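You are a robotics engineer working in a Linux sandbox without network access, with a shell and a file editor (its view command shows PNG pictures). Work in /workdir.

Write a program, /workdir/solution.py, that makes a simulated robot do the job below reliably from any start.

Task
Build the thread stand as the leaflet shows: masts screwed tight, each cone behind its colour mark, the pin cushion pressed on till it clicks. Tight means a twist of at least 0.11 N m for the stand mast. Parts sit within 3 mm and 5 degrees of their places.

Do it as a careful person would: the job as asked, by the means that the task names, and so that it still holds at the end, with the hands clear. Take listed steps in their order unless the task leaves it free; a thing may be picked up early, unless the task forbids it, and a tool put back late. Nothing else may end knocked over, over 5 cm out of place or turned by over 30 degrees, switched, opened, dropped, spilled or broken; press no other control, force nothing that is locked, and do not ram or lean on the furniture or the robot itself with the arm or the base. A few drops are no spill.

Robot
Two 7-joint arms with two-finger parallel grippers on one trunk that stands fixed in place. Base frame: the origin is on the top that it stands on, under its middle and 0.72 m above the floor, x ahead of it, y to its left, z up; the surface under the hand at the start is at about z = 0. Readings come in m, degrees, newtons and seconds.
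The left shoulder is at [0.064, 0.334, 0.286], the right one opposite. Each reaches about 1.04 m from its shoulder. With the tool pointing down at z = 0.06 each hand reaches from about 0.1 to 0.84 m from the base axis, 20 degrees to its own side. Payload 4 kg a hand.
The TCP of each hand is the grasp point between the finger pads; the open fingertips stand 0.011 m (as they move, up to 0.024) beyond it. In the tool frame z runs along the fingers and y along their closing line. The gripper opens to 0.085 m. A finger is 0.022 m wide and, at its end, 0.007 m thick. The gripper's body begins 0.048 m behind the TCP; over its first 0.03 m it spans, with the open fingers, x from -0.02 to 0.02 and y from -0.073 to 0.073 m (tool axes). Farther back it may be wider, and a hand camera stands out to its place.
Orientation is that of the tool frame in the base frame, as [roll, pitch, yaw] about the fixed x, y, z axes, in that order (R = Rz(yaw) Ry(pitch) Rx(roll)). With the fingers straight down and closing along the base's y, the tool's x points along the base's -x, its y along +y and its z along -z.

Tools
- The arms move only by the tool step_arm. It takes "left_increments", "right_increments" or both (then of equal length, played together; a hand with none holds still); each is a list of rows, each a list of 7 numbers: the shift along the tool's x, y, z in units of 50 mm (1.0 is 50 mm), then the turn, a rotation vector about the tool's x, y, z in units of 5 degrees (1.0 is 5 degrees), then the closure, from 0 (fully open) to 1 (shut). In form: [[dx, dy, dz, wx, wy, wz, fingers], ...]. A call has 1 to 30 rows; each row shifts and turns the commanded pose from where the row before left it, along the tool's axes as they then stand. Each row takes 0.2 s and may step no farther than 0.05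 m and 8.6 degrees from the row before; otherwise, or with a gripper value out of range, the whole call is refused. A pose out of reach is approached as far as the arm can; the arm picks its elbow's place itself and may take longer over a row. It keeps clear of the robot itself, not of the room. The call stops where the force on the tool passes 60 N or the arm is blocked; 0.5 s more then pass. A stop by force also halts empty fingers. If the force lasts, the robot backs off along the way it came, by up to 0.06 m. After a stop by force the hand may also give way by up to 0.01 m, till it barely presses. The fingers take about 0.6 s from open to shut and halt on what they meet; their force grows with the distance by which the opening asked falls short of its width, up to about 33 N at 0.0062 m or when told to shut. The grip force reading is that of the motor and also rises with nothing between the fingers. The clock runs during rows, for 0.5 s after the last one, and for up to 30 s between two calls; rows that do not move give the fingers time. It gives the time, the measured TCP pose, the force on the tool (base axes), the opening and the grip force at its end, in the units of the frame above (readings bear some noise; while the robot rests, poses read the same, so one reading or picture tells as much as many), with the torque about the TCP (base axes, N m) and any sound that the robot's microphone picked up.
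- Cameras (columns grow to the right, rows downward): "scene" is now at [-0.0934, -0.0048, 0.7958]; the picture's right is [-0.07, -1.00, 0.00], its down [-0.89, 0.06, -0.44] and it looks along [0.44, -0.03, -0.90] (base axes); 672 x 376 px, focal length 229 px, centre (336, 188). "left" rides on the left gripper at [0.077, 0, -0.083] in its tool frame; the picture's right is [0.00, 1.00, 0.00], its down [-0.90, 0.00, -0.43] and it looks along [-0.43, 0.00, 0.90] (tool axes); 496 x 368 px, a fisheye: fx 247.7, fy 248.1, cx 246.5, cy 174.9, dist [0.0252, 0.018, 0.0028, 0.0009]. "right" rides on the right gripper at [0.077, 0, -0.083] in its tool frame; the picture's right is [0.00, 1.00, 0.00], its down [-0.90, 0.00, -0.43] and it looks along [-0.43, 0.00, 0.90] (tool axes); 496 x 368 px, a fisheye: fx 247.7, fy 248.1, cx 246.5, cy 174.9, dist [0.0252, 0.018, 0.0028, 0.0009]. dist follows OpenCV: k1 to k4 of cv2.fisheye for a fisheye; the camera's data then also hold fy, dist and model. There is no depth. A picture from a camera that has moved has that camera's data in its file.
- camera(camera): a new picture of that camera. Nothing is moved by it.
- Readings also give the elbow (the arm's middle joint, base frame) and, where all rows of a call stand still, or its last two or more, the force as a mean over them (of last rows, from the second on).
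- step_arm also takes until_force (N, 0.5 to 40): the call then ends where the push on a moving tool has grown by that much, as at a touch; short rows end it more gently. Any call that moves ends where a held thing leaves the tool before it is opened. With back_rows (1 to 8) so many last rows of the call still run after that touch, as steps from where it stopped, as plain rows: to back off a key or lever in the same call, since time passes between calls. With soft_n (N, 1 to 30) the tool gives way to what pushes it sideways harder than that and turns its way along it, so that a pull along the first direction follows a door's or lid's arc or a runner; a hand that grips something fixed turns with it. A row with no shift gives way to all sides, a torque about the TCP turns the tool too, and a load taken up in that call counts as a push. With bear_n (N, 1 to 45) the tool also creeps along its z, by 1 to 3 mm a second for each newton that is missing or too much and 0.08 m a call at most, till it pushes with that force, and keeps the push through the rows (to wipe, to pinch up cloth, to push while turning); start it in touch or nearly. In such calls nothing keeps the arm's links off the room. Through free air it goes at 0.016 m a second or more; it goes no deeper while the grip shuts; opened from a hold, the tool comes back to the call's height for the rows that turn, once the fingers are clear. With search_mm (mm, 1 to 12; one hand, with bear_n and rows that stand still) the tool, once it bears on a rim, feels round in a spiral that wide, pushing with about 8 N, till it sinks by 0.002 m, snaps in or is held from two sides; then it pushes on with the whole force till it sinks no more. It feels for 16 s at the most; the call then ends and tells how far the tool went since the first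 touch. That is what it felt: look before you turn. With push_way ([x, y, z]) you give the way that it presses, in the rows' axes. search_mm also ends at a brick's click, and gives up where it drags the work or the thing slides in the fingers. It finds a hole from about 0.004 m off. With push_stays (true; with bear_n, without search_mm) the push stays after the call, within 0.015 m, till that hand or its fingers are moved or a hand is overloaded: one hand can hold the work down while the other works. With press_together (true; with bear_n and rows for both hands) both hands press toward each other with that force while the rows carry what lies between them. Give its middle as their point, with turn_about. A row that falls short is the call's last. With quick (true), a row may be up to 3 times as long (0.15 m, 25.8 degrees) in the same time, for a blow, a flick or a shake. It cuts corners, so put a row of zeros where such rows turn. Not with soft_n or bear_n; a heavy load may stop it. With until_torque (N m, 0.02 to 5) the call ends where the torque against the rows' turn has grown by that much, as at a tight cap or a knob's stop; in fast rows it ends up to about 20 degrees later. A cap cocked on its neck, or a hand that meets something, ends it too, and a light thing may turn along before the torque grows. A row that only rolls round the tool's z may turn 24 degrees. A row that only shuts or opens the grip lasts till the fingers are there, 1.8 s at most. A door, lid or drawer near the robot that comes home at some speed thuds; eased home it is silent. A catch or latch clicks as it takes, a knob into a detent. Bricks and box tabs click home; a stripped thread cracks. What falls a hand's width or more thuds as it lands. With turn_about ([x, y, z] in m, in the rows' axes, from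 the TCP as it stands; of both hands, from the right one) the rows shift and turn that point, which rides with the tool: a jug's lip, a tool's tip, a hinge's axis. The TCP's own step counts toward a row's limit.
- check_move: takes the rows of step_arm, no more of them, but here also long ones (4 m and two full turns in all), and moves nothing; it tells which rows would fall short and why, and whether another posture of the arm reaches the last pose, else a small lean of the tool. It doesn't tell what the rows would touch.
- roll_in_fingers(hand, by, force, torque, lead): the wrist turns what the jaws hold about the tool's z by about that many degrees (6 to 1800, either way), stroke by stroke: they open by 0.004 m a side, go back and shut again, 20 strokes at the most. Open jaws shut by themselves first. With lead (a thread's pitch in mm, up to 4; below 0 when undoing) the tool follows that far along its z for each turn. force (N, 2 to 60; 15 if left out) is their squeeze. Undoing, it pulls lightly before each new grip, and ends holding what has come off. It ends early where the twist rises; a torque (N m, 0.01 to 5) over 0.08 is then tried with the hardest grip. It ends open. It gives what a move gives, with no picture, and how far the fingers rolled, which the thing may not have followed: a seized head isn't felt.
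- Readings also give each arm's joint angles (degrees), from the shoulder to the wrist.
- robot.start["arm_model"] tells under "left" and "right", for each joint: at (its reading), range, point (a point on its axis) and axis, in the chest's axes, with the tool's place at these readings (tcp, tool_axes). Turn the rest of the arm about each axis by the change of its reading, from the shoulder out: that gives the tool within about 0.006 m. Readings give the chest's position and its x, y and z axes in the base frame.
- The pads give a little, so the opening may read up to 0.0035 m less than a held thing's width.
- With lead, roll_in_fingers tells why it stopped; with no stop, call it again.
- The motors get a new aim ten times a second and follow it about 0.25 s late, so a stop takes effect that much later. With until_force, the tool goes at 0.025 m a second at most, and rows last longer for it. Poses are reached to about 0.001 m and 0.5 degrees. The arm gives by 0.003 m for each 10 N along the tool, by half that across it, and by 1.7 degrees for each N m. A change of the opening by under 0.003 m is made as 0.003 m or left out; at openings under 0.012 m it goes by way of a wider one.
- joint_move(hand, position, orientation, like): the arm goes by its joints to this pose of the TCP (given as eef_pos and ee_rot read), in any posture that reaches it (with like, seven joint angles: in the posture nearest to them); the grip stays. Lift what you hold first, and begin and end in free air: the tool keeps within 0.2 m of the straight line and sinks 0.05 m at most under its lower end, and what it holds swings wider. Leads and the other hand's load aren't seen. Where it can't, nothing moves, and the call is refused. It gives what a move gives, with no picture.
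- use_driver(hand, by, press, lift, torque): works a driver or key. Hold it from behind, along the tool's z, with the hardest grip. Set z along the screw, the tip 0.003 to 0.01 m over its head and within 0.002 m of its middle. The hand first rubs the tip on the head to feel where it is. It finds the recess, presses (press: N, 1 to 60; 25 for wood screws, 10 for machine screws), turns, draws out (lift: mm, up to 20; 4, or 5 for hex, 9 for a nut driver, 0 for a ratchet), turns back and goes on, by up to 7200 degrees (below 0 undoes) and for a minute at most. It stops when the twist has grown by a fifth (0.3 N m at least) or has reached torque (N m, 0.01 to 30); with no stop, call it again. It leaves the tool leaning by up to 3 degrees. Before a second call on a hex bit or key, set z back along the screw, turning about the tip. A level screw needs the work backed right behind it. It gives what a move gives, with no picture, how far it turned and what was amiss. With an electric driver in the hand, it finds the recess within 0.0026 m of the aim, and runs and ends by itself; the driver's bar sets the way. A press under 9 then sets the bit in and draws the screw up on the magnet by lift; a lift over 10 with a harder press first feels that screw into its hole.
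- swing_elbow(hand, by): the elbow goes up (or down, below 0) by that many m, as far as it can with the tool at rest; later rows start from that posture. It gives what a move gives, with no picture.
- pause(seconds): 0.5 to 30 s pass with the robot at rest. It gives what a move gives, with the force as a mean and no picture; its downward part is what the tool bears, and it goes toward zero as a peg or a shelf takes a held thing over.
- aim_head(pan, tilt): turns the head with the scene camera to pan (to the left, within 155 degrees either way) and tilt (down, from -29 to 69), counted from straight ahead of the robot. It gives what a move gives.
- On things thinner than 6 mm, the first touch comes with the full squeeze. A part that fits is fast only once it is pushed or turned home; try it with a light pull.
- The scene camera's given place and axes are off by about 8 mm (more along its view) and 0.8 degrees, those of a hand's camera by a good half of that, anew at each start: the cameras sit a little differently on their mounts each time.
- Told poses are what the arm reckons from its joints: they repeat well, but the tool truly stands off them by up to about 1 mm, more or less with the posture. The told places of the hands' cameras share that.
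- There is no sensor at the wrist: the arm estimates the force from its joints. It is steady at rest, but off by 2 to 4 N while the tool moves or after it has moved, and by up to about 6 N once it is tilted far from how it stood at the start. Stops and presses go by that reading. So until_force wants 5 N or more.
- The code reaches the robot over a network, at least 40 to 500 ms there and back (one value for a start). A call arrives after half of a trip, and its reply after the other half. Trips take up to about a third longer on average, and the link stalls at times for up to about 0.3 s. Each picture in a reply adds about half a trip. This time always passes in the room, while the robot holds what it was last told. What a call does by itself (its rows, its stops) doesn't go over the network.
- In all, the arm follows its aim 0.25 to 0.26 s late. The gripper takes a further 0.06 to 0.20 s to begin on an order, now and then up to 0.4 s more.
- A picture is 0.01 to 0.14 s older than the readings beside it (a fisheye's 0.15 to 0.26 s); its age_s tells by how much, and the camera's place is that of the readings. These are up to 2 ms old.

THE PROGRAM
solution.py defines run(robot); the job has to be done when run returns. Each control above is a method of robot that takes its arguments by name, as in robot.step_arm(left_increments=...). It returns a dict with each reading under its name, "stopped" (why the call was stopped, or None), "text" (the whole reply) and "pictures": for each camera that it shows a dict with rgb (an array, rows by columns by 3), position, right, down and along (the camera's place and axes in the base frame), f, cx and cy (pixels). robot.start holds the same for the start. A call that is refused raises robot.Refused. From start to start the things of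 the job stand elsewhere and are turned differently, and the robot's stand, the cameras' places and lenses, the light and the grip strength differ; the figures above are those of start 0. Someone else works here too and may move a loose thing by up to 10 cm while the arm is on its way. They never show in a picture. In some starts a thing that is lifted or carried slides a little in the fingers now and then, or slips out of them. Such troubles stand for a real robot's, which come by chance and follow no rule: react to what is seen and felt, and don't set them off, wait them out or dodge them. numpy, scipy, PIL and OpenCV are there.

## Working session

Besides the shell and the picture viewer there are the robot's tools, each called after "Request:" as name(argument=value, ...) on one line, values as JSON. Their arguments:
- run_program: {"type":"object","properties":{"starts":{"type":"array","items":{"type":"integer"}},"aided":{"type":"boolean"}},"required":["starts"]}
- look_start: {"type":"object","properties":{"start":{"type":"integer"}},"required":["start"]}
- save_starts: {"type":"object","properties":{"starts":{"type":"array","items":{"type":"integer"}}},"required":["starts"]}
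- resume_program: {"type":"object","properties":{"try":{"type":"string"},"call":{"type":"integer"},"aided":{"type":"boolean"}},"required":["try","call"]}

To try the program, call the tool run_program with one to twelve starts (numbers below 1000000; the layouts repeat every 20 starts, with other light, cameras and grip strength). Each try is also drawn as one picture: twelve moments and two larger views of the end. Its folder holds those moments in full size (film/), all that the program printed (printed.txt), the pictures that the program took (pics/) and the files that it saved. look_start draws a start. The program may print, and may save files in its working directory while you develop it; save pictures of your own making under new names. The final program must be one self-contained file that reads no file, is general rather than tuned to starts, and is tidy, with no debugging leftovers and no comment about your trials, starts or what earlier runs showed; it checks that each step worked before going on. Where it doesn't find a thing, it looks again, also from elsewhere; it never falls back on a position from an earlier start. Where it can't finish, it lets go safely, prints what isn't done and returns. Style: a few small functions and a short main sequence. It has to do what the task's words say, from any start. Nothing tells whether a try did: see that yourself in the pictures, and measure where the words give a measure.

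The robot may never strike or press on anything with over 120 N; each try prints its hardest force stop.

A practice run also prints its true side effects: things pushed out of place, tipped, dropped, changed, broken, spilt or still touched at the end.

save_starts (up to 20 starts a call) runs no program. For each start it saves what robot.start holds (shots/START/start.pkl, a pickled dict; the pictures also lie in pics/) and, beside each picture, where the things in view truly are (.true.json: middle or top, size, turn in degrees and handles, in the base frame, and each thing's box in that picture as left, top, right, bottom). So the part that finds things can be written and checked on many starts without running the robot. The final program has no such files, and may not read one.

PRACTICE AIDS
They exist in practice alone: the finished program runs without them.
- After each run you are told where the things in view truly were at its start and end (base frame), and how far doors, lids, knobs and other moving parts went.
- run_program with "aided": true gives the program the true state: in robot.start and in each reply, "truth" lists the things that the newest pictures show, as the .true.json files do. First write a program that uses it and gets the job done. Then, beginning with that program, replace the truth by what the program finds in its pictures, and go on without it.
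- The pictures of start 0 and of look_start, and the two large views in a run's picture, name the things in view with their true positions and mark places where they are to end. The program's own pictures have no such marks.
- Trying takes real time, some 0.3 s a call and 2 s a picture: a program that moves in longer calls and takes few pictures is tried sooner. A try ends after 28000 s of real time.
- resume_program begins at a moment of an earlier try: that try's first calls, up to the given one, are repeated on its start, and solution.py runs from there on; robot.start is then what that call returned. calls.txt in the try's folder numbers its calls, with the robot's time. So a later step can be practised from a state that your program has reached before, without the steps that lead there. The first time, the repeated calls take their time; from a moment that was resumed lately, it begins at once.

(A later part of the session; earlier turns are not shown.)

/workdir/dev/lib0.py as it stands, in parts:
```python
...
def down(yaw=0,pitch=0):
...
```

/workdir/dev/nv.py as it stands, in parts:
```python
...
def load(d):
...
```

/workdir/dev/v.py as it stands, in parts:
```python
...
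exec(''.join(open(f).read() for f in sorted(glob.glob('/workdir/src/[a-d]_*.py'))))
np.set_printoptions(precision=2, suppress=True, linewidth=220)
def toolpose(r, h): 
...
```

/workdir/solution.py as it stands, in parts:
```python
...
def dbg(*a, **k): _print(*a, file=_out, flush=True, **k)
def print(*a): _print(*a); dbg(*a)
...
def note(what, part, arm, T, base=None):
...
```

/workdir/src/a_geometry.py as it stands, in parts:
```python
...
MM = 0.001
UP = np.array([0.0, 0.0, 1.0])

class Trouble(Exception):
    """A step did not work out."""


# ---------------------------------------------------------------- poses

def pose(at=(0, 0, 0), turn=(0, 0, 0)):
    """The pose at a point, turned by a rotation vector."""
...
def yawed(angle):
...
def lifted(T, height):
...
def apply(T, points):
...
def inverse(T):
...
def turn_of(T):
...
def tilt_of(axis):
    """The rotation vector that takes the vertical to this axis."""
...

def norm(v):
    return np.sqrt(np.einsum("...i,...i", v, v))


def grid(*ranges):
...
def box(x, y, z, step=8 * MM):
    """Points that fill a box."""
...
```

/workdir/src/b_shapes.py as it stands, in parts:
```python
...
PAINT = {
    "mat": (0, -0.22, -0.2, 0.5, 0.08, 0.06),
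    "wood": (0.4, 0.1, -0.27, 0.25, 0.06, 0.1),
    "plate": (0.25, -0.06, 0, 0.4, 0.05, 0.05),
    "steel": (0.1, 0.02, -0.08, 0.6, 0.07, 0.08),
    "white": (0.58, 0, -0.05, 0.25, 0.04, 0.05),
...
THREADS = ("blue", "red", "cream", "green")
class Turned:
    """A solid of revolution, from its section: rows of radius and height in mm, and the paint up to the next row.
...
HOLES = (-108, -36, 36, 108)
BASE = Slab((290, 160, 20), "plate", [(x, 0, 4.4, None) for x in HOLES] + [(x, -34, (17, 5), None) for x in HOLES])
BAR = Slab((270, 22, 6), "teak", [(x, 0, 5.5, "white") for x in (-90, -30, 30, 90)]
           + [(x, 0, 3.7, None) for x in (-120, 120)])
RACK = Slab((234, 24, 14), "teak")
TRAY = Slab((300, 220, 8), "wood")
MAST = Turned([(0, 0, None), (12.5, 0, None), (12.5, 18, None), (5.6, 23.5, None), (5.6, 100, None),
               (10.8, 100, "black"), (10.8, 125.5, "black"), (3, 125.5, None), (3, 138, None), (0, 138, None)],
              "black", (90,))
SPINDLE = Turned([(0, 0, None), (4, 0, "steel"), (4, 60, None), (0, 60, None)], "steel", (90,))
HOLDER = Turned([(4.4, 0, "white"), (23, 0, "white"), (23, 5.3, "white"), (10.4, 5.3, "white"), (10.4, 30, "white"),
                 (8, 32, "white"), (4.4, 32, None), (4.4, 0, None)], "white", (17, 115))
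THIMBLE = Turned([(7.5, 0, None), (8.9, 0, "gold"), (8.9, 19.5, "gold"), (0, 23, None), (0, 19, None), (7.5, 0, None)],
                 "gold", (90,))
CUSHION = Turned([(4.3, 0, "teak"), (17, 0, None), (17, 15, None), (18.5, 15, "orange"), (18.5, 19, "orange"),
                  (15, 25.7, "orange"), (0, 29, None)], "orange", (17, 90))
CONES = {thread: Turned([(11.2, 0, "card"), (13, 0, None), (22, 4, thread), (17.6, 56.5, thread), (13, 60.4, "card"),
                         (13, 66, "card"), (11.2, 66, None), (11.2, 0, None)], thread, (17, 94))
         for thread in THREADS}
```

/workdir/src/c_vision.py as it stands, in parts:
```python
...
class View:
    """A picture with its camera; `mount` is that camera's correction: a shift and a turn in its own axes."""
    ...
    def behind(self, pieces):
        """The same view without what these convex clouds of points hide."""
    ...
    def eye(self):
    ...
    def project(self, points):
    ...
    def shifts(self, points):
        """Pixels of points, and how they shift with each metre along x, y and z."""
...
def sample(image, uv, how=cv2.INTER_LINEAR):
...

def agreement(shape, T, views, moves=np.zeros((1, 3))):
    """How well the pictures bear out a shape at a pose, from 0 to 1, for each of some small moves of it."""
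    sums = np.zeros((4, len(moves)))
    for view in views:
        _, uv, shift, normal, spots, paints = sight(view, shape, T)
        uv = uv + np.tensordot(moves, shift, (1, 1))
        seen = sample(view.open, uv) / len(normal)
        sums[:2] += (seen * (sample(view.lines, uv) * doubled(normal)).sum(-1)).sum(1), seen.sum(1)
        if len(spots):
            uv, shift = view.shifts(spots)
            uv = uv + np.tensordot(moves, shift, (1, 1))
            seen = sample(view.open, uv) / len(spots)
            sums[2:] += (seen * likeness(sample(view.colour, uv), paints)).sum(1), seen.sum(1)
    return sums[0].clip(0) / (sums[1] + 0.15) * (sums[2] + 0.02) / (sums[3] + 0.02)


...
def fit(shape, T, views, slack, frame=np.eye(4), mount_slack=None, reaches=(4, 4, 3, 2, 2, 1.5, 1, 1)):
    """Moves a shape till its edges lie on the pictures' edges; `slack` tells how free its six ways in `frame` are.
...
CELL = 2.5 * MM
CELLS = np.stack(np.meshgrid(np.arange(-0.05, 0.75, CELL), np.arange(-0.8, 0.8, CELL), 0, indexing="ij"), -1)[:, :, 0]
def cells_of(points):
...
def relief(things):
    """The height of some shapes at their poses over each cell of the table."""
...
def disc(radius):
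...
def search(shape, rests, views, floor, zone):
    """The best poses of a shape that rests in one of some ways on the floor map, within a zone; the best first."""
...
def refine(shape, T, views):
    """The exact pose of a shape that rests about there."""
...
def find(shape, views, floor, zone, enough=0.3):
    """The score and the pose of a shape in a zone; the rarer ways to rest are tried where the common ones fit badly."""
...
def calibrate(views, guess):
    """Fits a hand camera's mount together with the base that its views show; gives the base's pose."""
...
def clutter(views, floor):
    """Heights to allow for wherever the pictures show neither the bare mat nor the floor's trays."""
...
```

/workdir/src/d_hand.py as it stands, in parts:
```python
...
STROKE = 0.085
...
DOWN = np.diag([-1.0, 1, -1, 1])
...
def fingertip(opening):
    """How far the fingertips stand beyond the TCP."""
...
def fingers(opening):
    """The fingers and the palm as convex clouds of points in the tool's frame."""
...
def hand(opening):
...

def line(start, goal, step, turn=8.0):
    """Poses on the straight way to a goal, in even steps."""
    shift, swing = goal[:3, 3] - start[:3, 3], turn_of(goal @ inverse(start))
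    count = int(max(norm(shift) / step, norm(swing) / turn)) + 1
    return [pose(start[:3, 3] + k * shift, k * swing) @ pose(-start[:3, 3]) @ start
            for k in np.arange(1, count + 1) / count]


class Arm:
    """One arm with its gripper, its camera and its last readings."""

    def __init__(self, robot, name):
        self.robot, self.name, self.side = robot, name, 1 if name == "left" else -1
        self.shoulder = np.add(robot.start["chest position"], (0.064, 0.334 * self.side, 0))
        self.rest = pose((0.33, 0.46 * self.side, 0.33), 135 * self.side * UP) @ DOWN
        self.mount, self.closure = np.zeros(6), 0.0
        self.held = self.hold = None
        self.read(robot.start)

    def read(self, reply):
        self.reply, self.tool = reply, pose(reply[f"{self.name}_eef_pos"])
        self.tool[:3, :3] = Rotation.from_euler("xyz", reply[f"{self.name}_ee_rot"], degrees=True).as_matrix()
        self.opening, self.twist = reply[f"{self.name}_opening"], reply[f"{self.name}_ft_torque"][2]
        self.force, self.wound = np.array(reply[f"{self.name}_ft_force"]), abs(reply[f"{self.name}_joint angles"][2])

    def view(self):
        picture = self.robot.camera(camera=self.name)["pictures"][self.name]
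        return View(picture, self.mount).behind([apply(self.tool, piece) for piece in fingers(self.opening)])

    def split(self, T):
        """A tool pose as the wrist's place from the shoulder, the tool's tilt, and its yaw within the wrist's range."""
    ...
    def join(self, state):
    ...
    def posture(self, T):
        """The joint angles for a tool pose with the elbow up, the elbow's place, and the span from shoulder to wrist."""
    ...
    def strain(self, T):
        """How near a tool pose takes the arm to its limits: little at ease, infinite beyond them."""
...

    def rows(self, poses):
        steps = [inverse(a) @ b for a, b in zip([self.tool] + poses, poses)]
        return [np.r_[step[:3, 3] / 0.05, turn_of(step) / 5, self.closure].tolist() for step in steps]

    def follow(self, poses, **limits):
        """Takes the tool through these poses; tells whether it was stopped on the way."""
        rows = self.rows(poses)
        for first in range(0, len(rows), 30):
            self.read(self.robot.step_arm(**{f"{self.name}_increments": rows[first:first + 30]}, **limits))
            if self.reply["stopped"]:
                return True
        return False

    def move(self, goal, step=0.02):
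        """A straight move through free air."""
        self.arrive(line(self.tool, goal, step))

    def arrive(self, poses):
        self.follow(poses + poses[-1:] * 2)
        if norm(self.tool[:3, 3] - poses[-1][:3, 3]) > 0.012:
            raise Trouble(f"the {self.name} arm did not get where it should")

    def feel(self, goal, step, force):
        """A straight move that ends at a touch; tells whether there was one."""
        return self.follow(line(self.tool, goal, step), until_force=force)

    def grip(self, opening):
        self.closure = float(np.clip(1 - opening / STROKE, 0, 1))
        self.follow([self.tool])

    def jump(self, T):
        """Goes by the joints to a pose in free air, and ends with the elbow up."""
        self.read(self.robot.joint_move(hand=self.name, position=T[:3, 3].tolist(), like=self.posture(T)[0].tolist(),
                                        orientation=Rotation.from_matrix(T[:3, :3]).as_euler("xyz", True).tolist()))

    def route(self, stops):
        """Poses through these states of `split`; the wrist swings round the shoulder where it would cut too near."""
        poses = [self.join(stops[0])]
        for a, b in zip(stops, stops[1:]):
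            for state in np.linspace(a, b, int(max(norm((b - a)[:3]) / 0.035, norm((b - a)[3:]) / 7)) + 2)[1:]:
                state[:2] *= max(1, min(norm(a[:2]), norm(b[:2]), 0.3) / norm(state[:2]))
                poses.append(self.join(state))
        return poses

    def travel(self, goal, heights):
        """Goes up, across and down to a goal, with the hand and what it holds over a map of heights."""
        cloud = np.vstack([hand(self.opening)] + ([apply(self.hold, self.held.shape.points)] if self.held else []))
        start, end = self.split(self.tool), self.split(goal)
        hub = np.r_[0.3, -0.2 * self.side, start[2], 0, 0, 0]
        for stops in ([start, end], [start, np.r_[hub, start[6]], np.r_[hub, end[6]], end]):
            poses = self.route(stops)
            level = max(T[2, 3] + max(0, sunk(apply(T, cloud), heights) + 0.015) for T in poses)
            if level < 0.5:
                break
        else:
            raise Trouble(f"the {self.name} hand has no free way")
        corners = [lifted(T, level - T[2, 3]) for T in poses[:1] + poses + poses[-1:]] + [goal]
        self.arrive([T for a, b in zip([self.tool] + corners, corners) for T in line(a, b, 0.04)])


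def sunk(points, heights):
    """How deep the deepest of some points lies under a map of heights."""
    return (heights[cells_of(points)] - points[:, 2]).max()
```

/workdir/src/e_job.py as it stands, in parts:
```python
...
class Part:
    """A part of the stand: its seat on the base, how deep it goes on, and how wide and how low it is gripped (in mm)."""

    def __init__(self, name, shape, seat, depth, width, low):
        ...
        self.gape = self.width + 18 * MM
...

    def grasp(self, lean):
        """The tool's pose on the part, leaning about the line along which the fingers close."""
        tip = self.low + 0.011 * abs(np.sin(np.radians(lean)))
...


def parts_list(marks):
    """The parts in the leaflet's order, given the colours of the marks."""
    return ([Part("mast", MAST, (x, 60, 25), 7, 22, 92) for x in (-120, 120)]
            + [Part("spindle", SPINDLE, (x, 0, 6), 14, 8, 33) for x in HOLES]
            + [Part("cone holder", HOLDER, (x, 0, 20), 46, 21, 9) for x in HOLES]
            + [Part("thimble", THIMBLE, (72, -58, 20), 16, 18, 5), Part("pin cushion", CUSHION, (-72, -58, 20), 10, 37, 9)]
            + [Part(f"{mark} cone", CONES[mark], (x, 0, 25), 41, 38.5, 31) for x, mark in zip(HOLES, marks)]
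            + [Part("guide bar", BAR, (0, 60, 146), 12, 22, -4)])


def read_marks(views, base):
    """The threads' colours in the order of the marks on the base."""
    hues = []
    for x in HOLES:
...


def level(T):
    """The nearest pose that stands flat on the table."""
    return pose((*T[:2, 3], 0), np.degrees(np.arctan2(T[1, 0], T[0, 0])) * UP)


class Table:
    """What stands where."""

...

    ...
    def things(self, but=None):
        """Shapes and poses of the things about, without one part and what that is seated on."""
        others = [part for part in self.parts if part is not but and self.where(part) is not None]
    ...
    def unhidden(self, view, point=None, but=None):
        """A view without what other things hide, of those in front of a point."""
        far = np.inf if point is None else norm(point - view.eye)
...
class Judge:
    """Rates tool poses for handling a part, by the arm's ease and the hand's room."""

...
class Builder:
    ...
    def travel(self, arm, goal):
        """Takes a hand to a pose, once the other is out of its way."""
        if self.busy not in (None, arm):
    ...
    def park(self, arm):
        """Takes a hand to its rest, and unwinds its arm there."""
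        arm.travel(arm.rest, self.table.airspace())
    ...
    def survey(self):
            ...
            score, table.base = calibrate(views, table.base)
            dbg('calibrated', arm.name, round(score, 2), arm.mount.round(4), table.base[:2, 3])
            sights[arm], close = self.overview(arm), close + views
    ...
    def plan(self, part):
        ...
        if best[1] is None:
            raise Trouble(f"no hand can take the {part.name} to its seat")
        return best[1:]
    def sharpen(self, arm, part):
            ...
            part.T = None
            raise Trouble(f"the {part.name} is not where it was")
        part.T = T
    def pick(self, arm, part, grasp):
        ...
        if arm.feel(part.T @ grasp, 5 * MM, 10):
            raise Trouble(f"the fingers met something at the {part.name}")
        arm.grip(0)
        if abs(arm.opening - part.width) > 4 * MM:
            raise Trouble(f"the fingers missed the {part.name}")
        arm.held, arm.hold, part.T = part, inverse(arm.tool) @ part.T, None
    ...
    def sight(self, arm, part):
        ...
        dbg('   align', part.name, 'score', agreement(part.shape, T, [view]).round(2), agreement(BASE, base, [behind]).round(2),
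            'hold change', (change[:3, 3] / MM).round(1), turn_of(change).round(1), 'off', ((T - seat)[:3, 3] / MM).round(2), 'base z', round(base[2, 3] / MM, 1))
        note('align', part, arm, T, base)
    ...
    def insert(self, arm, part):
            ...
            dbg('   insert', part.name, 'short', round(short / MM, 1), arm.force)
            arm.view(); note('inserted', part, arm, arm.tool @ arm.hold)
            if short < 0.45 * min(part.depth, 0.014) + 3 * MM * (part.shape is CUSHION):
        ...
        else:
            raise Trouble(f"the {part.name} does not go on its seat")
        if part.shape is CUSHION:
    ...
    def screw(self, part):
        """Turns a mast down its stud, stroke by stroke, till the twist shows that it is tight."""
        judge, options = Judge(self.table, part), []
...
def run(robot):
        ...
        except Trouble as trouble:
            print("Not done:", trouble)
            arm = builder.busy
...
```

```bash
cd /workdir && python3 - <<'E'
p='/workdir/src/a_geometry.py'; s=open(p).read()
s=s.replace('''class Trouble(Exception):
    """A step did not work out."""
''','''class Trouble(Exception):
    """A step did not work out."""


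class OutOfReach(Trouble):
    """An arm fell short of a pose."""
''')
s=s.replace('''def norm(v):''','''def between(a, b, share):
    """The pose that lies a share of the way from one to another."""
    return pose(a[:3, 3] + share * (b - a)[:3, 3], share * turn_of(b @ inverse(a))) @ pose(-a[:3, 3]) @ a


def norm(v):''')
open(p,'w').write(s)

p='/workdir/src/b_shapes.py'; s=open(p).read()
s=s.replace('''SPINDLE = Turned([(0, 0, None), (4, 0, "steel"), (4, 60, None), (0, 60, None)], "steel", (90,))
''','''SPINDLE = Turned([(0, 0, None), (3.1, 0, None), (4, 1.5, None), (4, 58.5, None), (3.1, 60, None), (0, 60, None)],
                 "steel", (90,))
SUNK_SPINDLE = Turned([(0, 13.9, None), (4.6, 14, None), (4, 14, None), (4, 58.5, None), (3.1, 60, None), (0, 60, None)],
                      "steel", ())
''')
open(p,'w').write(s)

p='/workdir/src/c_vision.py'; s=open(p).read()
s=s.replace('''def agreement(shape, T, views, moves=np.zeros((1, 3))):''','''def agreement(shape, T, views, moves=np.zeros((1, 3)), by_paint=True):''')
s=s.replace("        if len(spots):\n            uv, shift = view.shifts(spots)","        if by_paint and len(spots):\n            uv, shift = view.shifts(spots)")
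open(p,'w').write(s)

p='/workdir/src/d_hand.py'; s=open(p).read()
a=s.index("def line(start"); b=s.index("class Arm:")
s=s[:a]+'''def line(start, goal, step):
    """Poses on the straight way to a goal, in even steps."""
    count = int(max(norm((goal - start)[:3, 3]) / step, norm(turn_of(goal @ inverse(start))) / 8)) + 1
    return [between(start, goal, (k + 1) / count) for k in range(count)]


def sunk(points, heights):
    """How deep the deepest of some points lies under a map of heights."""
    return (heights[cells_of(points)] - points[:, 2]).max()


'''+s[b:s.index("def sunk(points")].rstrip()+"\n"
s=s.replace('''        self.held = self.hold = None
        self.read(robot.start)
''','''        self.held, self.hold, self.parked = None, None, False
        self.read(robot.start)
        self.aim = self.tool
''')
a=s.index("    def rows(self, poses):"); b=s.index("    def route(self")
s=s[:a]+'''    def follow(self, poses, **limits):
        """Takes the tool through these poses; tells whether it was stopped on the way."""
        steps = [inverse(a) @ b for a, b in zip([self.aim] + poses, poses)]
        rows = [np.r_[step[:3, 3] / 0.05, turn_of(step) / 5, self.closure].tolist() for step in steps]
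        for first in range(0, len(rows), 30):
            self.read(self.robot.step_arm(**{f"{self.name}_increments": rows[first:first + 30]}, **limits))
            self.aim = self.tool
            if "out of reach" in self.reply["text"]:
                raise OutOfReach(f"the {self.name} arm cannot reach where it should go")
            if self.reply["stopped"]:
                return True
        if norm((self.tool - poses[-1])[:3, 3]) < 3 * MM:
            self.aim = between(poses[-1], self.tool, 0.3)
        return False

    def move(self, goal, step=0.012):
        """A straight move through free air."""
        self.glide(line(self.aim, goal, step))

    def glide(self, poses):
        if self.follow(poses + poses[-1:] * 2):
            raise Trouble(f"the {self.name} arm was stopped: {self.reply['stopped']}")

    def feel(self, goal, step, force):
        """A straight move that ends at a touch; tells whether there was one."""
        return self.follow(line(self.aim, goal, step), until_force=force)

    def grope(self, width):
        """Feels round for a hole under what the hand presses down."""
        self.follow([self.aim] * 2, bear_n=8, search_mm=width / MM, push_way=(-self.aim[2, :3]).tolist())
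        self.aim = self.tool

    def grip(self, opening):
        self.closure = float(np.clip(1 - opening / STROKE, 0, 1))
        self.follow([self.aim])

    def jump(self, T):
        """Goes by the joints to a pose in free air, and ends with the elbow up."""
        self.read(self.robot.joint_move(hand=self.name, position=T[:3, 3].tolist(), like=self.posture(T)[0].tolist(),
                                        orientation=Rotation.from_matrix(T[:3, :3]).as_euler("xyz", True).tolist()))
        self.aim = self.tool

'''+s[b:]
s=s.replace("start, end = self.split(self.tool), self.split(goal)","start, end = self.split(self.aim), self.split(goal)")
s=s.replace('''        corners = [lifted(T, level - T[2, 3]) for T in poses[:1] + poses + poses[-1:]] + [goal]
        self.arrive([T for a, b in zip([self.tool] + corners, corners) for T in line(a, b, 0.04)])
''','''        corners = [lifted(T, level - T[2, 3]) for T in poses]
        across = [T for a, b in zip([self.aim] + corners, corners) for T in line(a, b, 0.04)]
        self.parked = False
        self.glide(across + line(corners[-1], goal, 0.015))
''')
open(p,'w').write(s)
E
cat > src/e_table.py <<'E'


# ---------------------------------------------------------------- the parts and the table

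class Part:
    """A part of the stand: its seat on the base, how deep it goes on, and how wide and how low it is gripped (in mm)."""

    def __init__(self, name, shape, seat, depth, width, low):
        self.name, self.shape, self.seat = name, shape, pose(np.array(seat) * MM)
        self.depth, self.width, self.low = depth * MM, width * MM, low * MM
        self.gape = self.width + 18 * MM
        self.spins = range(0, 360, 180 if shape is BAR else 10)
        self.T, self.racked, self.placed, self.done = None, False, False, False

    @property
    def looks(self):
        """The shape that shows of it."""
        return SUNK_SPINDLE if self.shape is SPINDLE and (self.racked or self.placed) else self.shape

    def grasp(self, lean):
        """The tool's pose on the part, leaning about the line along which the fingers close."""
        sin, cos = abs(np.sin(np.radians(lean))), np.cos(np.radians(lean))
        middle = self.low + 0.011 * sin + 0.008 * abs(cos)
        return pose(middle * UP, (0, lean, 0)) @ DOWN @ pose((0.008 - fingertip(self.width)) * UP)

    def spun(self, T, like):
        """One of its poses, turned about its axis to come nearest to another."""
        M = T[:3, :3].T @ like[:3, :3]
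        spin = np.degrees(np.arctan2(M[1, 0] - M[0, 1], M[0, 0] + M[1, 1]))
        return T @ yawed(180 * round(spin / 180) if self.shape is BAR else spin)


def parts_list(marks):
    """The parts in the leaflet's order, given the colours of the marks."""
    return ([Part("mast", MAST, (x, 60, 24), 7, 22, 92) for x in (-120, 120)]
            + [Part("spindle", SPINDLE, (x, 0, 6), 14, 8, 33) for x in HOLES]
            + [Part("cone holder", HOLDER, (x, 0, 20), 46, 21, 9) for x in HOLES]
            + [Part("thimble", THIMBLE, (72, -58, 20), 16, 18, 5), Part("pin cushion", CUSHION, (-72, -58, 20), 10, 37, 6)]
            + [Part(f"{mark} cone", CONES[mark], (x, 0, 25), 41, 38.5, 31) for x, mark in zip(HOLES, marks)]
            + [Part("guide bar", BAR, (0, 60, 146), 12, 22, -4)])


def read_marks(views, base):
    """The threads' colours in the order of the marks on the base."""
    hues = []
    for x in HOLES:
        spots = apply(base, box((x - 12, x + 12), (-36, -32), (20, 20), 4) * MM)
        pixels = [(view, view.project(spots)[None]) for view in views]
        hues.append(np.median(np.vstack([sample(view.colour, uv)[sample(view.open, uv) > 0.9] for view, uv in pixels]), 0))
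    return min(itertools.permutations(THREADS),
               key=lambda order: sum(norm(hue[1:] - PAINT[thread][1:3]) ** 2 for hue, thread in zip(hues, order)))


def level(T):
    """The nearest pose that stands flat on the table."""
    return pose((*T[:2, 3], 0), np.degrees(np.arctan2(T[1, 0], T[0, 0])) * UP)


class Table:
    """What stands where."""

    def __init__(self, arms):
        self.base, self.parts, self.trays, self.racks = np.eye(4), [], [], []
        self.clutter = np.float32(CELLS[..., 0] > 0.625)
        for foot in [arm.shoulder for arm in arms] + [np.zeros(3)]:
            self.clutter[norm(CELLS[..., :2] - foot[:2]) < 0.055] = 1

    def where(self, part):
        return self.base @ part.seat if part.placed else part.T

    def things(self, but=None):
        """Shapes and poses of the things about, without one part and what that is seated on."""
        others = [part for part in self.parts if part is not but and self.where(part) is not None]
        return self.racks + [(part.shape, self.where(part)) for part in others
                             if not (but and part.placed and norm((part.seat - but.seat)[:2, 3]) < MM)]

    def floor(self):
        return relief(self.trays + [(BASE, self.base)])

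    def heights(self, but=None):
        return np.maximum(relief(self.things(but)), self.clutter)

    def airspace(self):
        return cv2.dilate(np.maximum(self.heights(), self.floor()), disc(0.015))

    def unhidden(self, view, point=None, but=None):
        """A view without what other things hide, of those in front of a point."""
        far = np.inf if point is None else norm(point - view.eye)
        pieces = [apply(T, piece) for shape, T in self.things(but) for piece in shape.pieces]
        return view.behind([piece for piece in pieces if norm(piece.mean(0) - view.eye) < far])

    def facing(self, views, part, T):
        """These views without what hides a part at a pose."""
        return [self.unhidden(view, apply(T, part.shape.core.mean(0)), but=part) for view in views]

    def furnish(self, scene, close, wide):
        """Takes in what stays as it is: trays, rack, clutter, and the marks that tell which parts are wanted."""
        flat = np.zeros_like(self.clutter)
        self.trays = [(TRAY, level(find(TRAY, views, flat, side * CELLS[..., 1] > 0.05, 0.2)[1]))
                      for side, views in zip((1, -1), wide)]
        self.clutter = np.maximum(self.clutter, clutter([scene] + sum(close + wide, []), self.floor()))
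        self.parts = parts_list(read_marks(sum(close, []), self.base))
        self.seek(self.parts[-1], wide)
        self.racks = [(RACK, find(RACK, wide[0], self.floor(), self.heights() == 0)[1])]
        for part, x in zip(self.parts[2:6], (-0.105, -0.035, 0.035, 0.105)):
            part.racked, part.T = True, refine(SUNK_SPINDLE, pose(apply(self.racks[0][1], (x, 0, 0))), wide[0])

    def seek(self, part, sights):
        """Looks for a loose part in the views of one hand, then in those of the other."""
        floor, zone = self.floor(), cv2.dilate(self.heights(), disc(0.005)) == 0
        if part.shape is BAR:
            floor = floor + 0.008 * (relief(self.trays[:1]) > 0)
        best = 0.25, None
        for views in sights[::1 if part.shape in (BAR, HOLDER, SPINDLE) else -1]:
            if best[0] < 0.33:
                best = max(best, find(part.shape, views, floor, zone), key=lambda entry: entry[0])
        part.T, part.racked = best[1], False
        dbg('found', part.name, round(best[0], 2), *([] if part.T is None else [part.T[:3, 3].round(4), tilt_of(part.T[:3, 2]).round()]))

    def covered(self, part):
        return part.placed and any(other.placed and norm((other.seat - part.seat)[:2, 3]) < MM
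                                   for other in self.parts[self.parts.index(part) + 1:])

    def update(self, sights):
        """Checks that each part is where it is thought to be, and looks for those that are not."""
        for part in self.parts:
            T = self.where(part)
            if T is not None and not self.covered(part):
                moves = grid(*[(-1.5 * MM, 0, 1.5 * MM)] * 2, [0])
                score = max(agreement(part.looks, T, self.facing(views, part, T), moves, False).max() for views in sights)
                dbg('   still', part.name, part.placed, round(score, 2))
                if score < 0.2:
                    part.T, part.placed, part.done = None, False, False
        for part in sorted(self.parts, key=lambda part: -part.shape.radius):
            if self.where(part) is None:
                self.seek(part, sights)

    def spots(self):
        """Free places to put something down: in the middle and to either side."""
        floor = self.floor()
        flat = (self.heights() == 0) & (cv2.dilate(floor, disc(CELL)) == floor) & (floor < BASE.height / 2)
        room = (CELL * ndimage.distance_transform_edt(flat)).clip(0, 0.06)
        best = [np.argmax(room - 0.1 * norm(CELLS - (0.3, y, 0))) for y in (0, -0.2, 0.2)]
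        return [CELLS.reshape(-1, 3)[k] + floor.flat[k] * UP for k in best]


MARGINS = ((0.0025, np.inf), (0.005, 6), (0.01, 3), (0.015, 1), (0.025, 0.4))


class Judge:
    """Rates tool poses for handling a part, by the arm's ease and the hand's room."""

    def __init__(self, table, part):
        heights, self.part = table.heights(but=part), part
        self.cloud, self.tips = hand(part.gape), np.vstack(fingers(part.width)[:2])
        self.floor = cv2.dilate(table.floor(), disc(CELL)) + MM
        self.maps = [(cv2.dilate(np.where(heights > 0, heights + margin, -1), disc(margin)), cost) for margin, cost in MARGINS]
        self.maps.append((self.floor, np.inf))

    def cost(self, arm, T):
        cost = max(arm.strain(T), arm.strain(lifted(T, 0.12)))
        if cost < np.inf:
            points = apply(T, self.cloud)
            cells = cells_of(points)
            cost += sum(fine for heights, fine in self.maps if (heights[cells] > points[:, 2]).any())
        return cost

    def best(self, arm, T, grasp):
        """The cost of a grasp on the part at this pose for its best spin, and the part's pose with that spin."""
        poses = [T @ yawed(spin) for spin in self.part.spins]
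        costs = np.array([self.cost(arm, T @ grasp) for T in poses])
        costs += 0.2 * (np.roll(costs, 1).clip(0, 6) + np.roll(costs, -1).clip(0, 6)) * (len(costs) > 2)
        return costs.min(), poses[costs.argmin()]

    def taking(self, arm, T, lean):
        """The cost, the part's pose and the grasp for taking it; a part that lies is taken across and clear of the floor."""
        grasp = self.part.grasp(lean)
        if abs(T[2, 2]) > 0.7:
            return *self.best(arm, T, grasp), grasp
        T = max((T @ yawed(spin) for spin in range(360)), key=lambda T: -(T @ grasp)[2, 2])
        rise = np.clip(sunk(apply(T @ grasp, self.tips), self.floor), 0, 0.0115)
        grasp = inverse(T) @ lifted(T @ grasp, rise)
        return self.cost(arm, T @ grasp), T, grasp

    def plan(self, arms, goals):
        """The arm, the part's pose and the grasp that serve best both where it lies and at one of some goals; or None."""
        best, ease = None, 40
        for lean, arm in itertools.product(sorted(range(-140, 141, 10), key=abs), arms):
            cost = (min(abs(lean), 60) / 18) ** 2 + 2 * (arm.side * self.part.T[1, 3] < 0)
            if cost < ease:
                taking, T, grasp = self.taking(arm, self.part.T, lean)
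                for goal in goals * int(cost + taking < ease):
                    setting = self.best(arm, goal, grasp)[0]
                    if cost + taking + setting < ease:
                        dbg('      option', arm.name, lean, round(taking, 2), round(setting, 2))
                        best, ease = (arm, T, grasp, goal), cost + taking + setting
        return best
E
rm src/e_job.py; cat > src/f_job.py <<'E'


# ---------------------------------------------------------------- the work

class Builder:
    """Does the steps of the job with both arms, one at a time."""

    def __init__(self, robot):
        self.robot, self.arms = robot, [Arm(robot, "left"), Arm(robot, "right")]
        self.table = Table(self.arms)

    def park(self, arm):
        """Takes a hand to its rest, and unwinds its arm there."""
        if not arm.parked:
            arm.travel(arm.rest, self.table.airspace())
            if arm.wound > 20:
                arm.jump(arm.rest)
            arm.parked = True

    def travel(self, arm, goal):
        """Takes a hand to a pose, once the other is out of its way."""
        self.park(self.arms[arm is self.arms[0]])
        try:
            arm.travel(goal, self.table.airspace())
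        except OutOfReach:
            self.park(arm)
            arm.travel(goal, self.table.airspace())

    # -------- looking

    def look(self, arm, spots):
        """Views from some places: x, y, z and the yaw toward the arm's own side."""
        views = []
        for x, y, z, yaw in spots:
            self.travel(arm, pose((x, y, z), yaw * arm.side * UP) @ DOWN)
            views.append(arm.view())
        return views

    def round_base(self, arm):
        x, y = max(self.table.base[0, 3], 0.26), self.table.base[1, 3]
        return self.look(arm, [(x, y + shift * arm.side, z, yaw) for shift, z, yaw in
                               ((-0.05, 0.21, 200), (0.04, 0.23, 135), (-0.05, 0.21, 70), (0.04, 0.23, 5))])

    def overview(self, arm, far):
        spots = ((0.33, 0.14, 0.28, 45), (0.42, 0.3, 0.26, 90), (0.26, 0.3, 0.26, 90), (0.28, 0.3, 0.28, 180),
                 (0.42, 0.38, 0.28, 180), (0.33, 0.46, 0.33, 135))
        if far:
            spots = ((0.22, 0.1, 0.3, 30), (0.3, 0.15, 0.33, 160), (0.45, 0.35, 0.33, 120), (0.3, 0.32, 0.33, 45),
                     (0.35, 0.55, 0.33, 180), (0.2, 0.6, 0.33, 135))
        return self.look(arm, [(x, y * arm.side, z, yaw) for x, y, z, yaw in spots])

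    def first_survey(self):
        """Calibrates the hands' cameras on the base, and finds the trays and the parts."""
        table, close, wide = self.table, [], []
        for arm in self.arms:
            arm.jump(arm.rest)
            arm.parked = True
        self.robot.aim_head(pan=0, tilt=64)
        scene = View(self.robot.camera(camera="scene")["pictures"]["scene"], np.zeros(6))
        middle = (abs(CELLS[..., 0] - 0.3) < 0.2) & (abs(CELLS[..., 1]) < 0.35)
        table.base = search(BASE, sum(BASE.rests, []), [scene], np.zeros(middle.shape), middle)[0][1]
        for arm in self.arms:
            close.append(self.round_base(arm))
            score, table.base = calibrate(close[-1], table.base)
            dbg('calibrated', arm.name, round(score, 2), arm.mount.round(4), table.base[:2, 3])
            if score < 0.4:
                raise Trouble("the base is not found")
            wide.append(self.overview(arm, False))
        table.furnish(scene, close, wide)
        table.update(wide)

    def survey(self, far):
        """Looks the table over for where the base and the parts now are."""
        table = self.table
        close, wide = zip(*[(self.round_base(arm), self.overview(arm, far)) for arm in self.arms])
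        views = sum(close, [])
        near = norm(CELLS - table.base[:3, 3]) < 0.15
        moved = find(BASE, views, np.zeros(near.shape), near)[1]
        moved = moved @ yawed(180 * (moved[:3, 0] @ table.base[:3, 0] < 0))
        table.base = max((refine(BASE, T, views) for T in (table.base, moved)), key=lambda T: agreement(BASE, T, views)[0])
        table.base = level(table.base)
        dbg('base', table.base[:2, 3], agreement(BASE, table.base, views).round(2))
        table.update([*wide, *close])

    def sight_base(self, view):
        """The base's pose in a close view."""
        view = self.table.unhidden(view)
        base = fit(BASE, self.table.base, [view], (0.005, 0.005, 0.0015, 0.2, 0.2, 2), reaches=(10, 8, 6, 4, 3, 2, 2, 1.5, 1, 1))
        score = agreement(BASE, base, [view], by_paint=False)[0]
        dbg('   base', round(score, 2), ((base - self.table.base)[:3, 3] / MM).round(1))
        if score < 0.3:
            raise Trouble("the base is not where it was")
        self.table.base = level(base)
        return base

    def sight_loose(self, arm, part):
        """Takes a close look at a loose part and corrects its pose."""
        views = self.table.facing([arm.view()], part, part.T)
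        moves = grid(*[np.arange(-12, 12.1) * MM] * 2, [0])
        scores = agreement(part.looks, part.T, views, moves, False) * (1 - 10 * norm(moves))
        T = refine(part.looks, pose(moves[scores.argmax()]) @ part.T, views)
        score = agreement(part.looks, T, views, by_paint=False)[0]
        dbg('   sharpen', part.name, round(score, 2), ((T - part.T)[:3, 3] / MM).round(1), tilt_of(T[:3, 2]).round(1))
        note('sharpen', part, arm, T)
        if score < 0.25:
            part.T = None
            raise Trouble(f"the {part.name} is not where it was")
        part.T = part.spun(T, part.T)

    def sight_held(self, arm, part):
        """Looks at the held part and at the base; gives the part's seat, and the tool's pose that puts it there."""
        if arm.opening < part.width - 5 * MM:
            raise Trouble(f"the {part.name} has slipped out of the fingers")
        view, start = arm.view(), arm.tool @ arm.hold
        reaches = (8, 6, 4, 3, 2, 2, 1.5, 1, 1)
        T = fit(part.shape, start, [view], (0.0015, 0.0015, 0.004, 0.5, 2, 0.3), start, reaches=reaches)
        if abs((inverse(start) @ T)[2, 3]) < 2 * MM:
            T = fit(part.shape, start, [view], (0.0015, 0.0015, 0.0003, 0.5, 1, 0.3), start, reaches=reaches)
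        base = self.sight_base(view.behind([apply(T, piece) for piece in part.shape.pieces]))
        seat = part.spun(pose(apply(base, part.seat[:3, 3])) @ yawed(turn_of(self.table.base)[2]), T)
        change = inverse(start) @ T
        dbg('   align', part.name, 'score', agreement(part.shape, T, [view], by_paint=False).round(2),
            'hold change', (change[:3, 3] / MM).round(1), turn_of(change).round(1), 'off', ((T - seat)[:3, 3] / MM).round(1), 'base z', round(base[2, 3] / MM, 1))
        note('align', part, arm, T, base)
        return seat @ inverse(T) @ arm.tool

    def sight_seated(self, arm, part):
        """Checks in a close view that a part sits in its place."""
        view = arm.view()
        seat = self.sight_base(view) @ part.seat
        views = self.table.facing([view], part, seat)
        T = fit(part.looks, seat, views, (0.002, 0.002, 0.003, 2, 2, 1))
        score = agreement(part.looks, T, views, by_paint=False)[0]
        dbg('   check', part.name, round(score, 2), ((T - seat)[:3, 3] / MM).round(1), turn_of(T @ inverse(seat)).round(1))
        note('check', part, arm, T, self.table.base)
        if score < 0.2 or norm((T - seat)[:3, 3]) > 5 * MM:
            part.placed = False
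            raise Trouble(f"the {part.name} does not sit in its place")

    # -------- handling

    def hover(self, arm, part, T, grasp):
        """Takes the open hand to just over a grasp on a part at this pose."""
        arm.grip(part.gape)
        rise = apply(T, part.shape.points)[:, 2].max() + 0.02 - apply(T @ grasp, hand(part.gape))[:, 2].min()
        self.travel(arm, lifted(T @ grasp, rise))
        return rise

    def straddle(self, arm, part, goal, rise):
        arm.move(lifted(goal, rise - 0.012))
        if arm.feel(goal, 5 * MM, 10):
            raise Trouble(f"the fingers met something at the {part.name}")

    def pick(self, arm, part, grasp):
        if arm.wound > 60:
            self.park(arm)
        rise = self.hover(arm, part, part.T, grasp)
        self.sight_loose(arm, part)
        self.straddle(arm, part, part.T @ grasp, rise)
        arm.grip(0)
        if abs(arm.opening - part.width) > 5 * MM:
            raise Trouble(f"the fingers missed the {part.name}")
        arm.held, arm.hold = part, inverse(arm.tool) @ part.T
        arm.hold[1, 3] -= apply(arm.hold, grasp[2, 3] * UP)[1]
        part.T, part.racked = None, False
        arm.move(lifted(arm.aim, 0.03), 0.008)

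    def release(self, arm):
        """Opens the hand, and takes it up clear of what it held."""
        part, arm.held = arm.held, None
        arm.grip(part.gape)
        self.withdraw(arm, part)

    def withdraw(self, arm, part):
        top = apply(self.table.where(part), part.shape.points)[:, 2].max()
        arm.move(lifted(arm.aim, top + 0.02 - apply(arm.aim, hand(arm.opening))[:, 2].min()))

    def over(self, arm, T, height):
        """Carries the held part to a height over a pose; gives the tool's pose with the part there."""
        cost, T = Judge(self.table, arm.held).best(arm, T, inverse(arm.hold))
        if cost == np.inf:
            raise Trouble(f"the hand has no room to put the {arm.held.name} there")
        self.travel(arm, lifted(T @ inverse(arm.hold), height))
        return T @ inverse(arm.hold)

    def put_down(self, arm, T):
        arm.feel(lifted(self.over(arm, T, 0.025), -3 * MM), 3 * MM, 6)
        arm.held.T = arm.tool @ arm.hold
        self.release(arm)

    def insert(self, arm, part):
        """Sets the held part on its seat, by sight and, where that falls short, by feel."""
        hover, slack = part.depth + 6 * MM, 0.45 * min(part.depth, 0.014)
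        self.over(arm, self.table.base @ part.seat, hover + 0.025)
        goal = self.sight_held(arm, part)
        for attempt in range(3):
            arm.move(lifted(goal, hover))
            goal = self.sight_held(arm, part)
            arm.move(lifted(goal, hover - 2 * MM))
            arm.feel(lifted(goal, -5 * MM), 2 * MM, 6)
            dbg('   insert', part.name, 'short', round((arm.tool - goal)[2, 3] / MM, 1), ((arm.tool - goal)[:2, 3] / MM).round(1), arm.force)
            if (arm.tool - goal)[2, 3] > slack and attempt:
                arm.grope(3 * MM * attempt)
                arm.feel(lifted(arm.aim, -(arm.tool - goal)[2, 3] - 5 * MM), 2 * MM, 6)
                dbg('   groped', part.name, 'short', round((arm.tool - goal)[2, 3] / MM, 1), ((arm.tool - goal)[:2, 3] / MM).round(1), arm.force)
            arm.view(); note('inserted', part, arm, arm.tool @ arm.hold)
            if (arm.tool - goal)[2, 3] < slack:
                part.placed = True
                self.release(arm)
                return self.sight_seated(arm, part)
            arm.move(lifted(arm.aim, (goal - arm.aim)[2, 3] + hover), 0.008)
        raise Trouble(f"the {part.name} does not go on its seat")

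    def screw(self, part):
        """Turns a mast down its stud, stroke by stroke, till the twist shows that it is tight."""
        judge, options = Judge(self.table, part), []
        for arm in self.arms:
            costs = [judge.cost(arm, self.table.where(part) @ yawed(spin) @ part.grasp(0)) for spin in part.spins]
            for first, count in itertools.product(range(36), (12, 9, 6)):
                options.append((max(costs[first - k] for k in range(count + 1)) + 18 / count + arm.parked,
                                arm, yawed(10 * first) @ part.grasp(0), 10 * count))
        cost, arm, grasp, stroke = min(options, key=lambda option: option[0])
        dbg('   screw', arm.name, stroke, cost)
        if cost == np.inf:
            raise Trouble("no hand has room to turn the mast")
        rise = self.hover(arm, part, self.table.where(part), grasp)
        self.sight_seated(arm, part)
        start, firm = self.table.where(part) @ grasp, 0
        self.straddle(arm, part, start, rise)
        for turned in range(stroke, 2 * THREAD, stroke):
            arm.closure = 1.0
            arm.glide([start] * 5 + line(start, start @ yawed(stroke), 0.01))
            twist = arm.twist
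            arm.grip(part.width + 8 * MM)
            firm = firm + 1 if twist - arm.twist > TIGHT else 0
            dbg('   stroke', turned, round(twist - arm.twist, 3))
            if firm >= 2 and turned > THREAD:
                break
            arm.move(start)
        else:
            raise Trouble("the mast does not get tight")
        part.seat[2, 3] = BASE.height
        arm.grip(part.gape)
        self.withdraw(arm, part)
        self.sight_seated(arm, part)

    def press(self, part):
        """Presses the pin cushion with the shut fingers till it clicks."""
        judge, top = Judge(self.table, part), pose((part.shape.height + fingertip(0)) * UP) @ DOWN
        options = [(arm, *judge.best(arm, self.table.where(part), top)) for arm in self.arms]
        arm, cost, T = min(options, key=lambda option: option[1] + 2 * option[0].parked)
        if cost == np.inf:
            raise Trouble("no hand has room to press the pin cushion")
        arm.grip(0)
        self.travel(arm, lifted(T @ top, 0.02))
        for _ in range(8):
            if "snap" in arm.heard or norm(arm.force) > 48:
                break
            arm.feel(lifted(arm.aim, -0.025), 2 * MM, 10)
            dbg('   press', arm.tool[2, 3], arm.force, arm.heard)
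        arm.move(lifted(arm.aim, 0.05))
        arm.grip(part.gape)
        self.sight_seated(arm, part)
        if not any("snap" in arm.heard for arm in self.arms):
            raise Trouble("the pin cushion does not click")

    def fetch(self, part):
        """Takes a part in a grasp with which it can go on its seat; if need be, it is first put down another way."""
        for _ in range(3):
            if part.T is None:
                raise Trouble(f"the {part.name} is not found")
            judge = Judge(self.table, part)
            direct = judge.plan(self.arms, [self.table.base @ part.seat])
            plan = direct or judge.plan(self.arms, [pose(spot) for spot in self.table.spots()])
            if plan is None:
                break
            arm, part.T, grasp, goal = plan
            self.pick(arm, part, grasp)
            if direct:
                return arm
            self.put_down(arm, goal)
        raise Trouble(f"no hand can take the {part.name} to its seat")

    def install(self, part):
        dbg('== ', part.name)
        for arm in self.arms:
            arm.heard = ""
        if not part.placed:
            self.insert(self.fetch(part), part)
        if part.shape is MAST:
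            self.screw(part)
        if part.shape is CUSHION:
            self.press(part)
        part.done = True

    def let_go(self):
        """Gets both hands free and clear: what they hold is put down."""
        for arm in self.arms:
            if arm.held and arm.opening < arm.held.width - 5 * MM:
                arm.held = None
            if arm.held:
                judge = Judge(self.table, arm.held)
                self.put_down(arm, min((pose(spot) for spot in self.table.spots()),
                                       key=lambda T: judge.best(arm, T, inverse(arm.hold))[0]))
            elif not arm.parked:
                arm.grip(min(arm.opening + 0.015, STROKE))
                arm.move(lifted(arm.aim, max(0.2 - arm.aim[2, 3], 0)))
            self.park(arm)
            arm.grip(STROKE)


THREAD, TIGHT = 1440, 0.13


def run(robot):
    builder = Builder(robot)
    table = builder.table
    for attempt in range(14):
        try:
            builder.let_go() if table.parts else None
            builder.survey(far=attempt % 2 == 0) if table.parts else builder.first_survey()
            if all(part.done for part in table.parts):
                break
            for part in table.parts:
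                if not part.done:
                    builder.install(part)
        except (Trouble, robot.Refused) as trouble:
            print("Trouble:", trouble)
    builder.let_go()
    missing = [part.name for part in table.parts if not part.done]
    print("Not done: " + ", ".join(missing) if missing else "The thread stand is built.")
E
python3 - <<'E'
p='/workdir/src/d_hand.py'; s=open(p).read()
s=s.replace("self.mount, self.closure = np.zeros(6), 0.0","self.mount, self.closure, self.heard = np.zeros(6), 0.0, \"\"")
s=s.replace('''abs(reply[f"{self.name}_joint angles"][2])
''','''abs(reply[f"{self.name}_joint angles"][2])
        self.heard += str(reply.get("heard", ""))
''')
open(p,'w').write(s)
E
sed -i 's/\[a-d\]_\*/[a-e]_*/' dev/v.py; sed -i 's/^np.set_printoptions/def dbg(*a): print(*a)\nnp.set_printoptions/' dev/v.py
./build.sh; python3 -m pyflakes solution.py 2>&1 | head; python3 -c "
exec(open('/workdir/solution.py').read())"; rm -f dev.txt
```

```text
python3.13: No module named pyflakes
```

```bash
cd /workdir/dev; export OMP_NUM_THREADS=1; python3 - <<'E'
from v import *
class R: start=pickle.load(open('/workdir/shots/0/start.pkl','rb'))
for n in ('left','right'):
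    a=Arm(R,n)
    print([round(a.strain(pose((x,y*a.side,z),yaw*a.side*UP)@DOWN),2) for x,y,z,yaw in ((0.22, 0.1, 0.3, 30), (0.3, 0.15, 0.33, 160), (0.45, 0.35, 0.33, 120), (0.3, 0.32, 0.33, 45),(0.35, 0.55, 0.33, 180), (0.2, 0.6, 0.33, 135))])
E
```

```text
[np.float64(0.2), np.float64(0.06), np.float64(0.06), np.float64(0.88), np.float64(0.07), np.float64(0.37)]
[np.float64(0.2), np.float64(0.06), np.float64(0.06), np.float64(0.88), np.float64(0.07), np.float64(0.37)]
```

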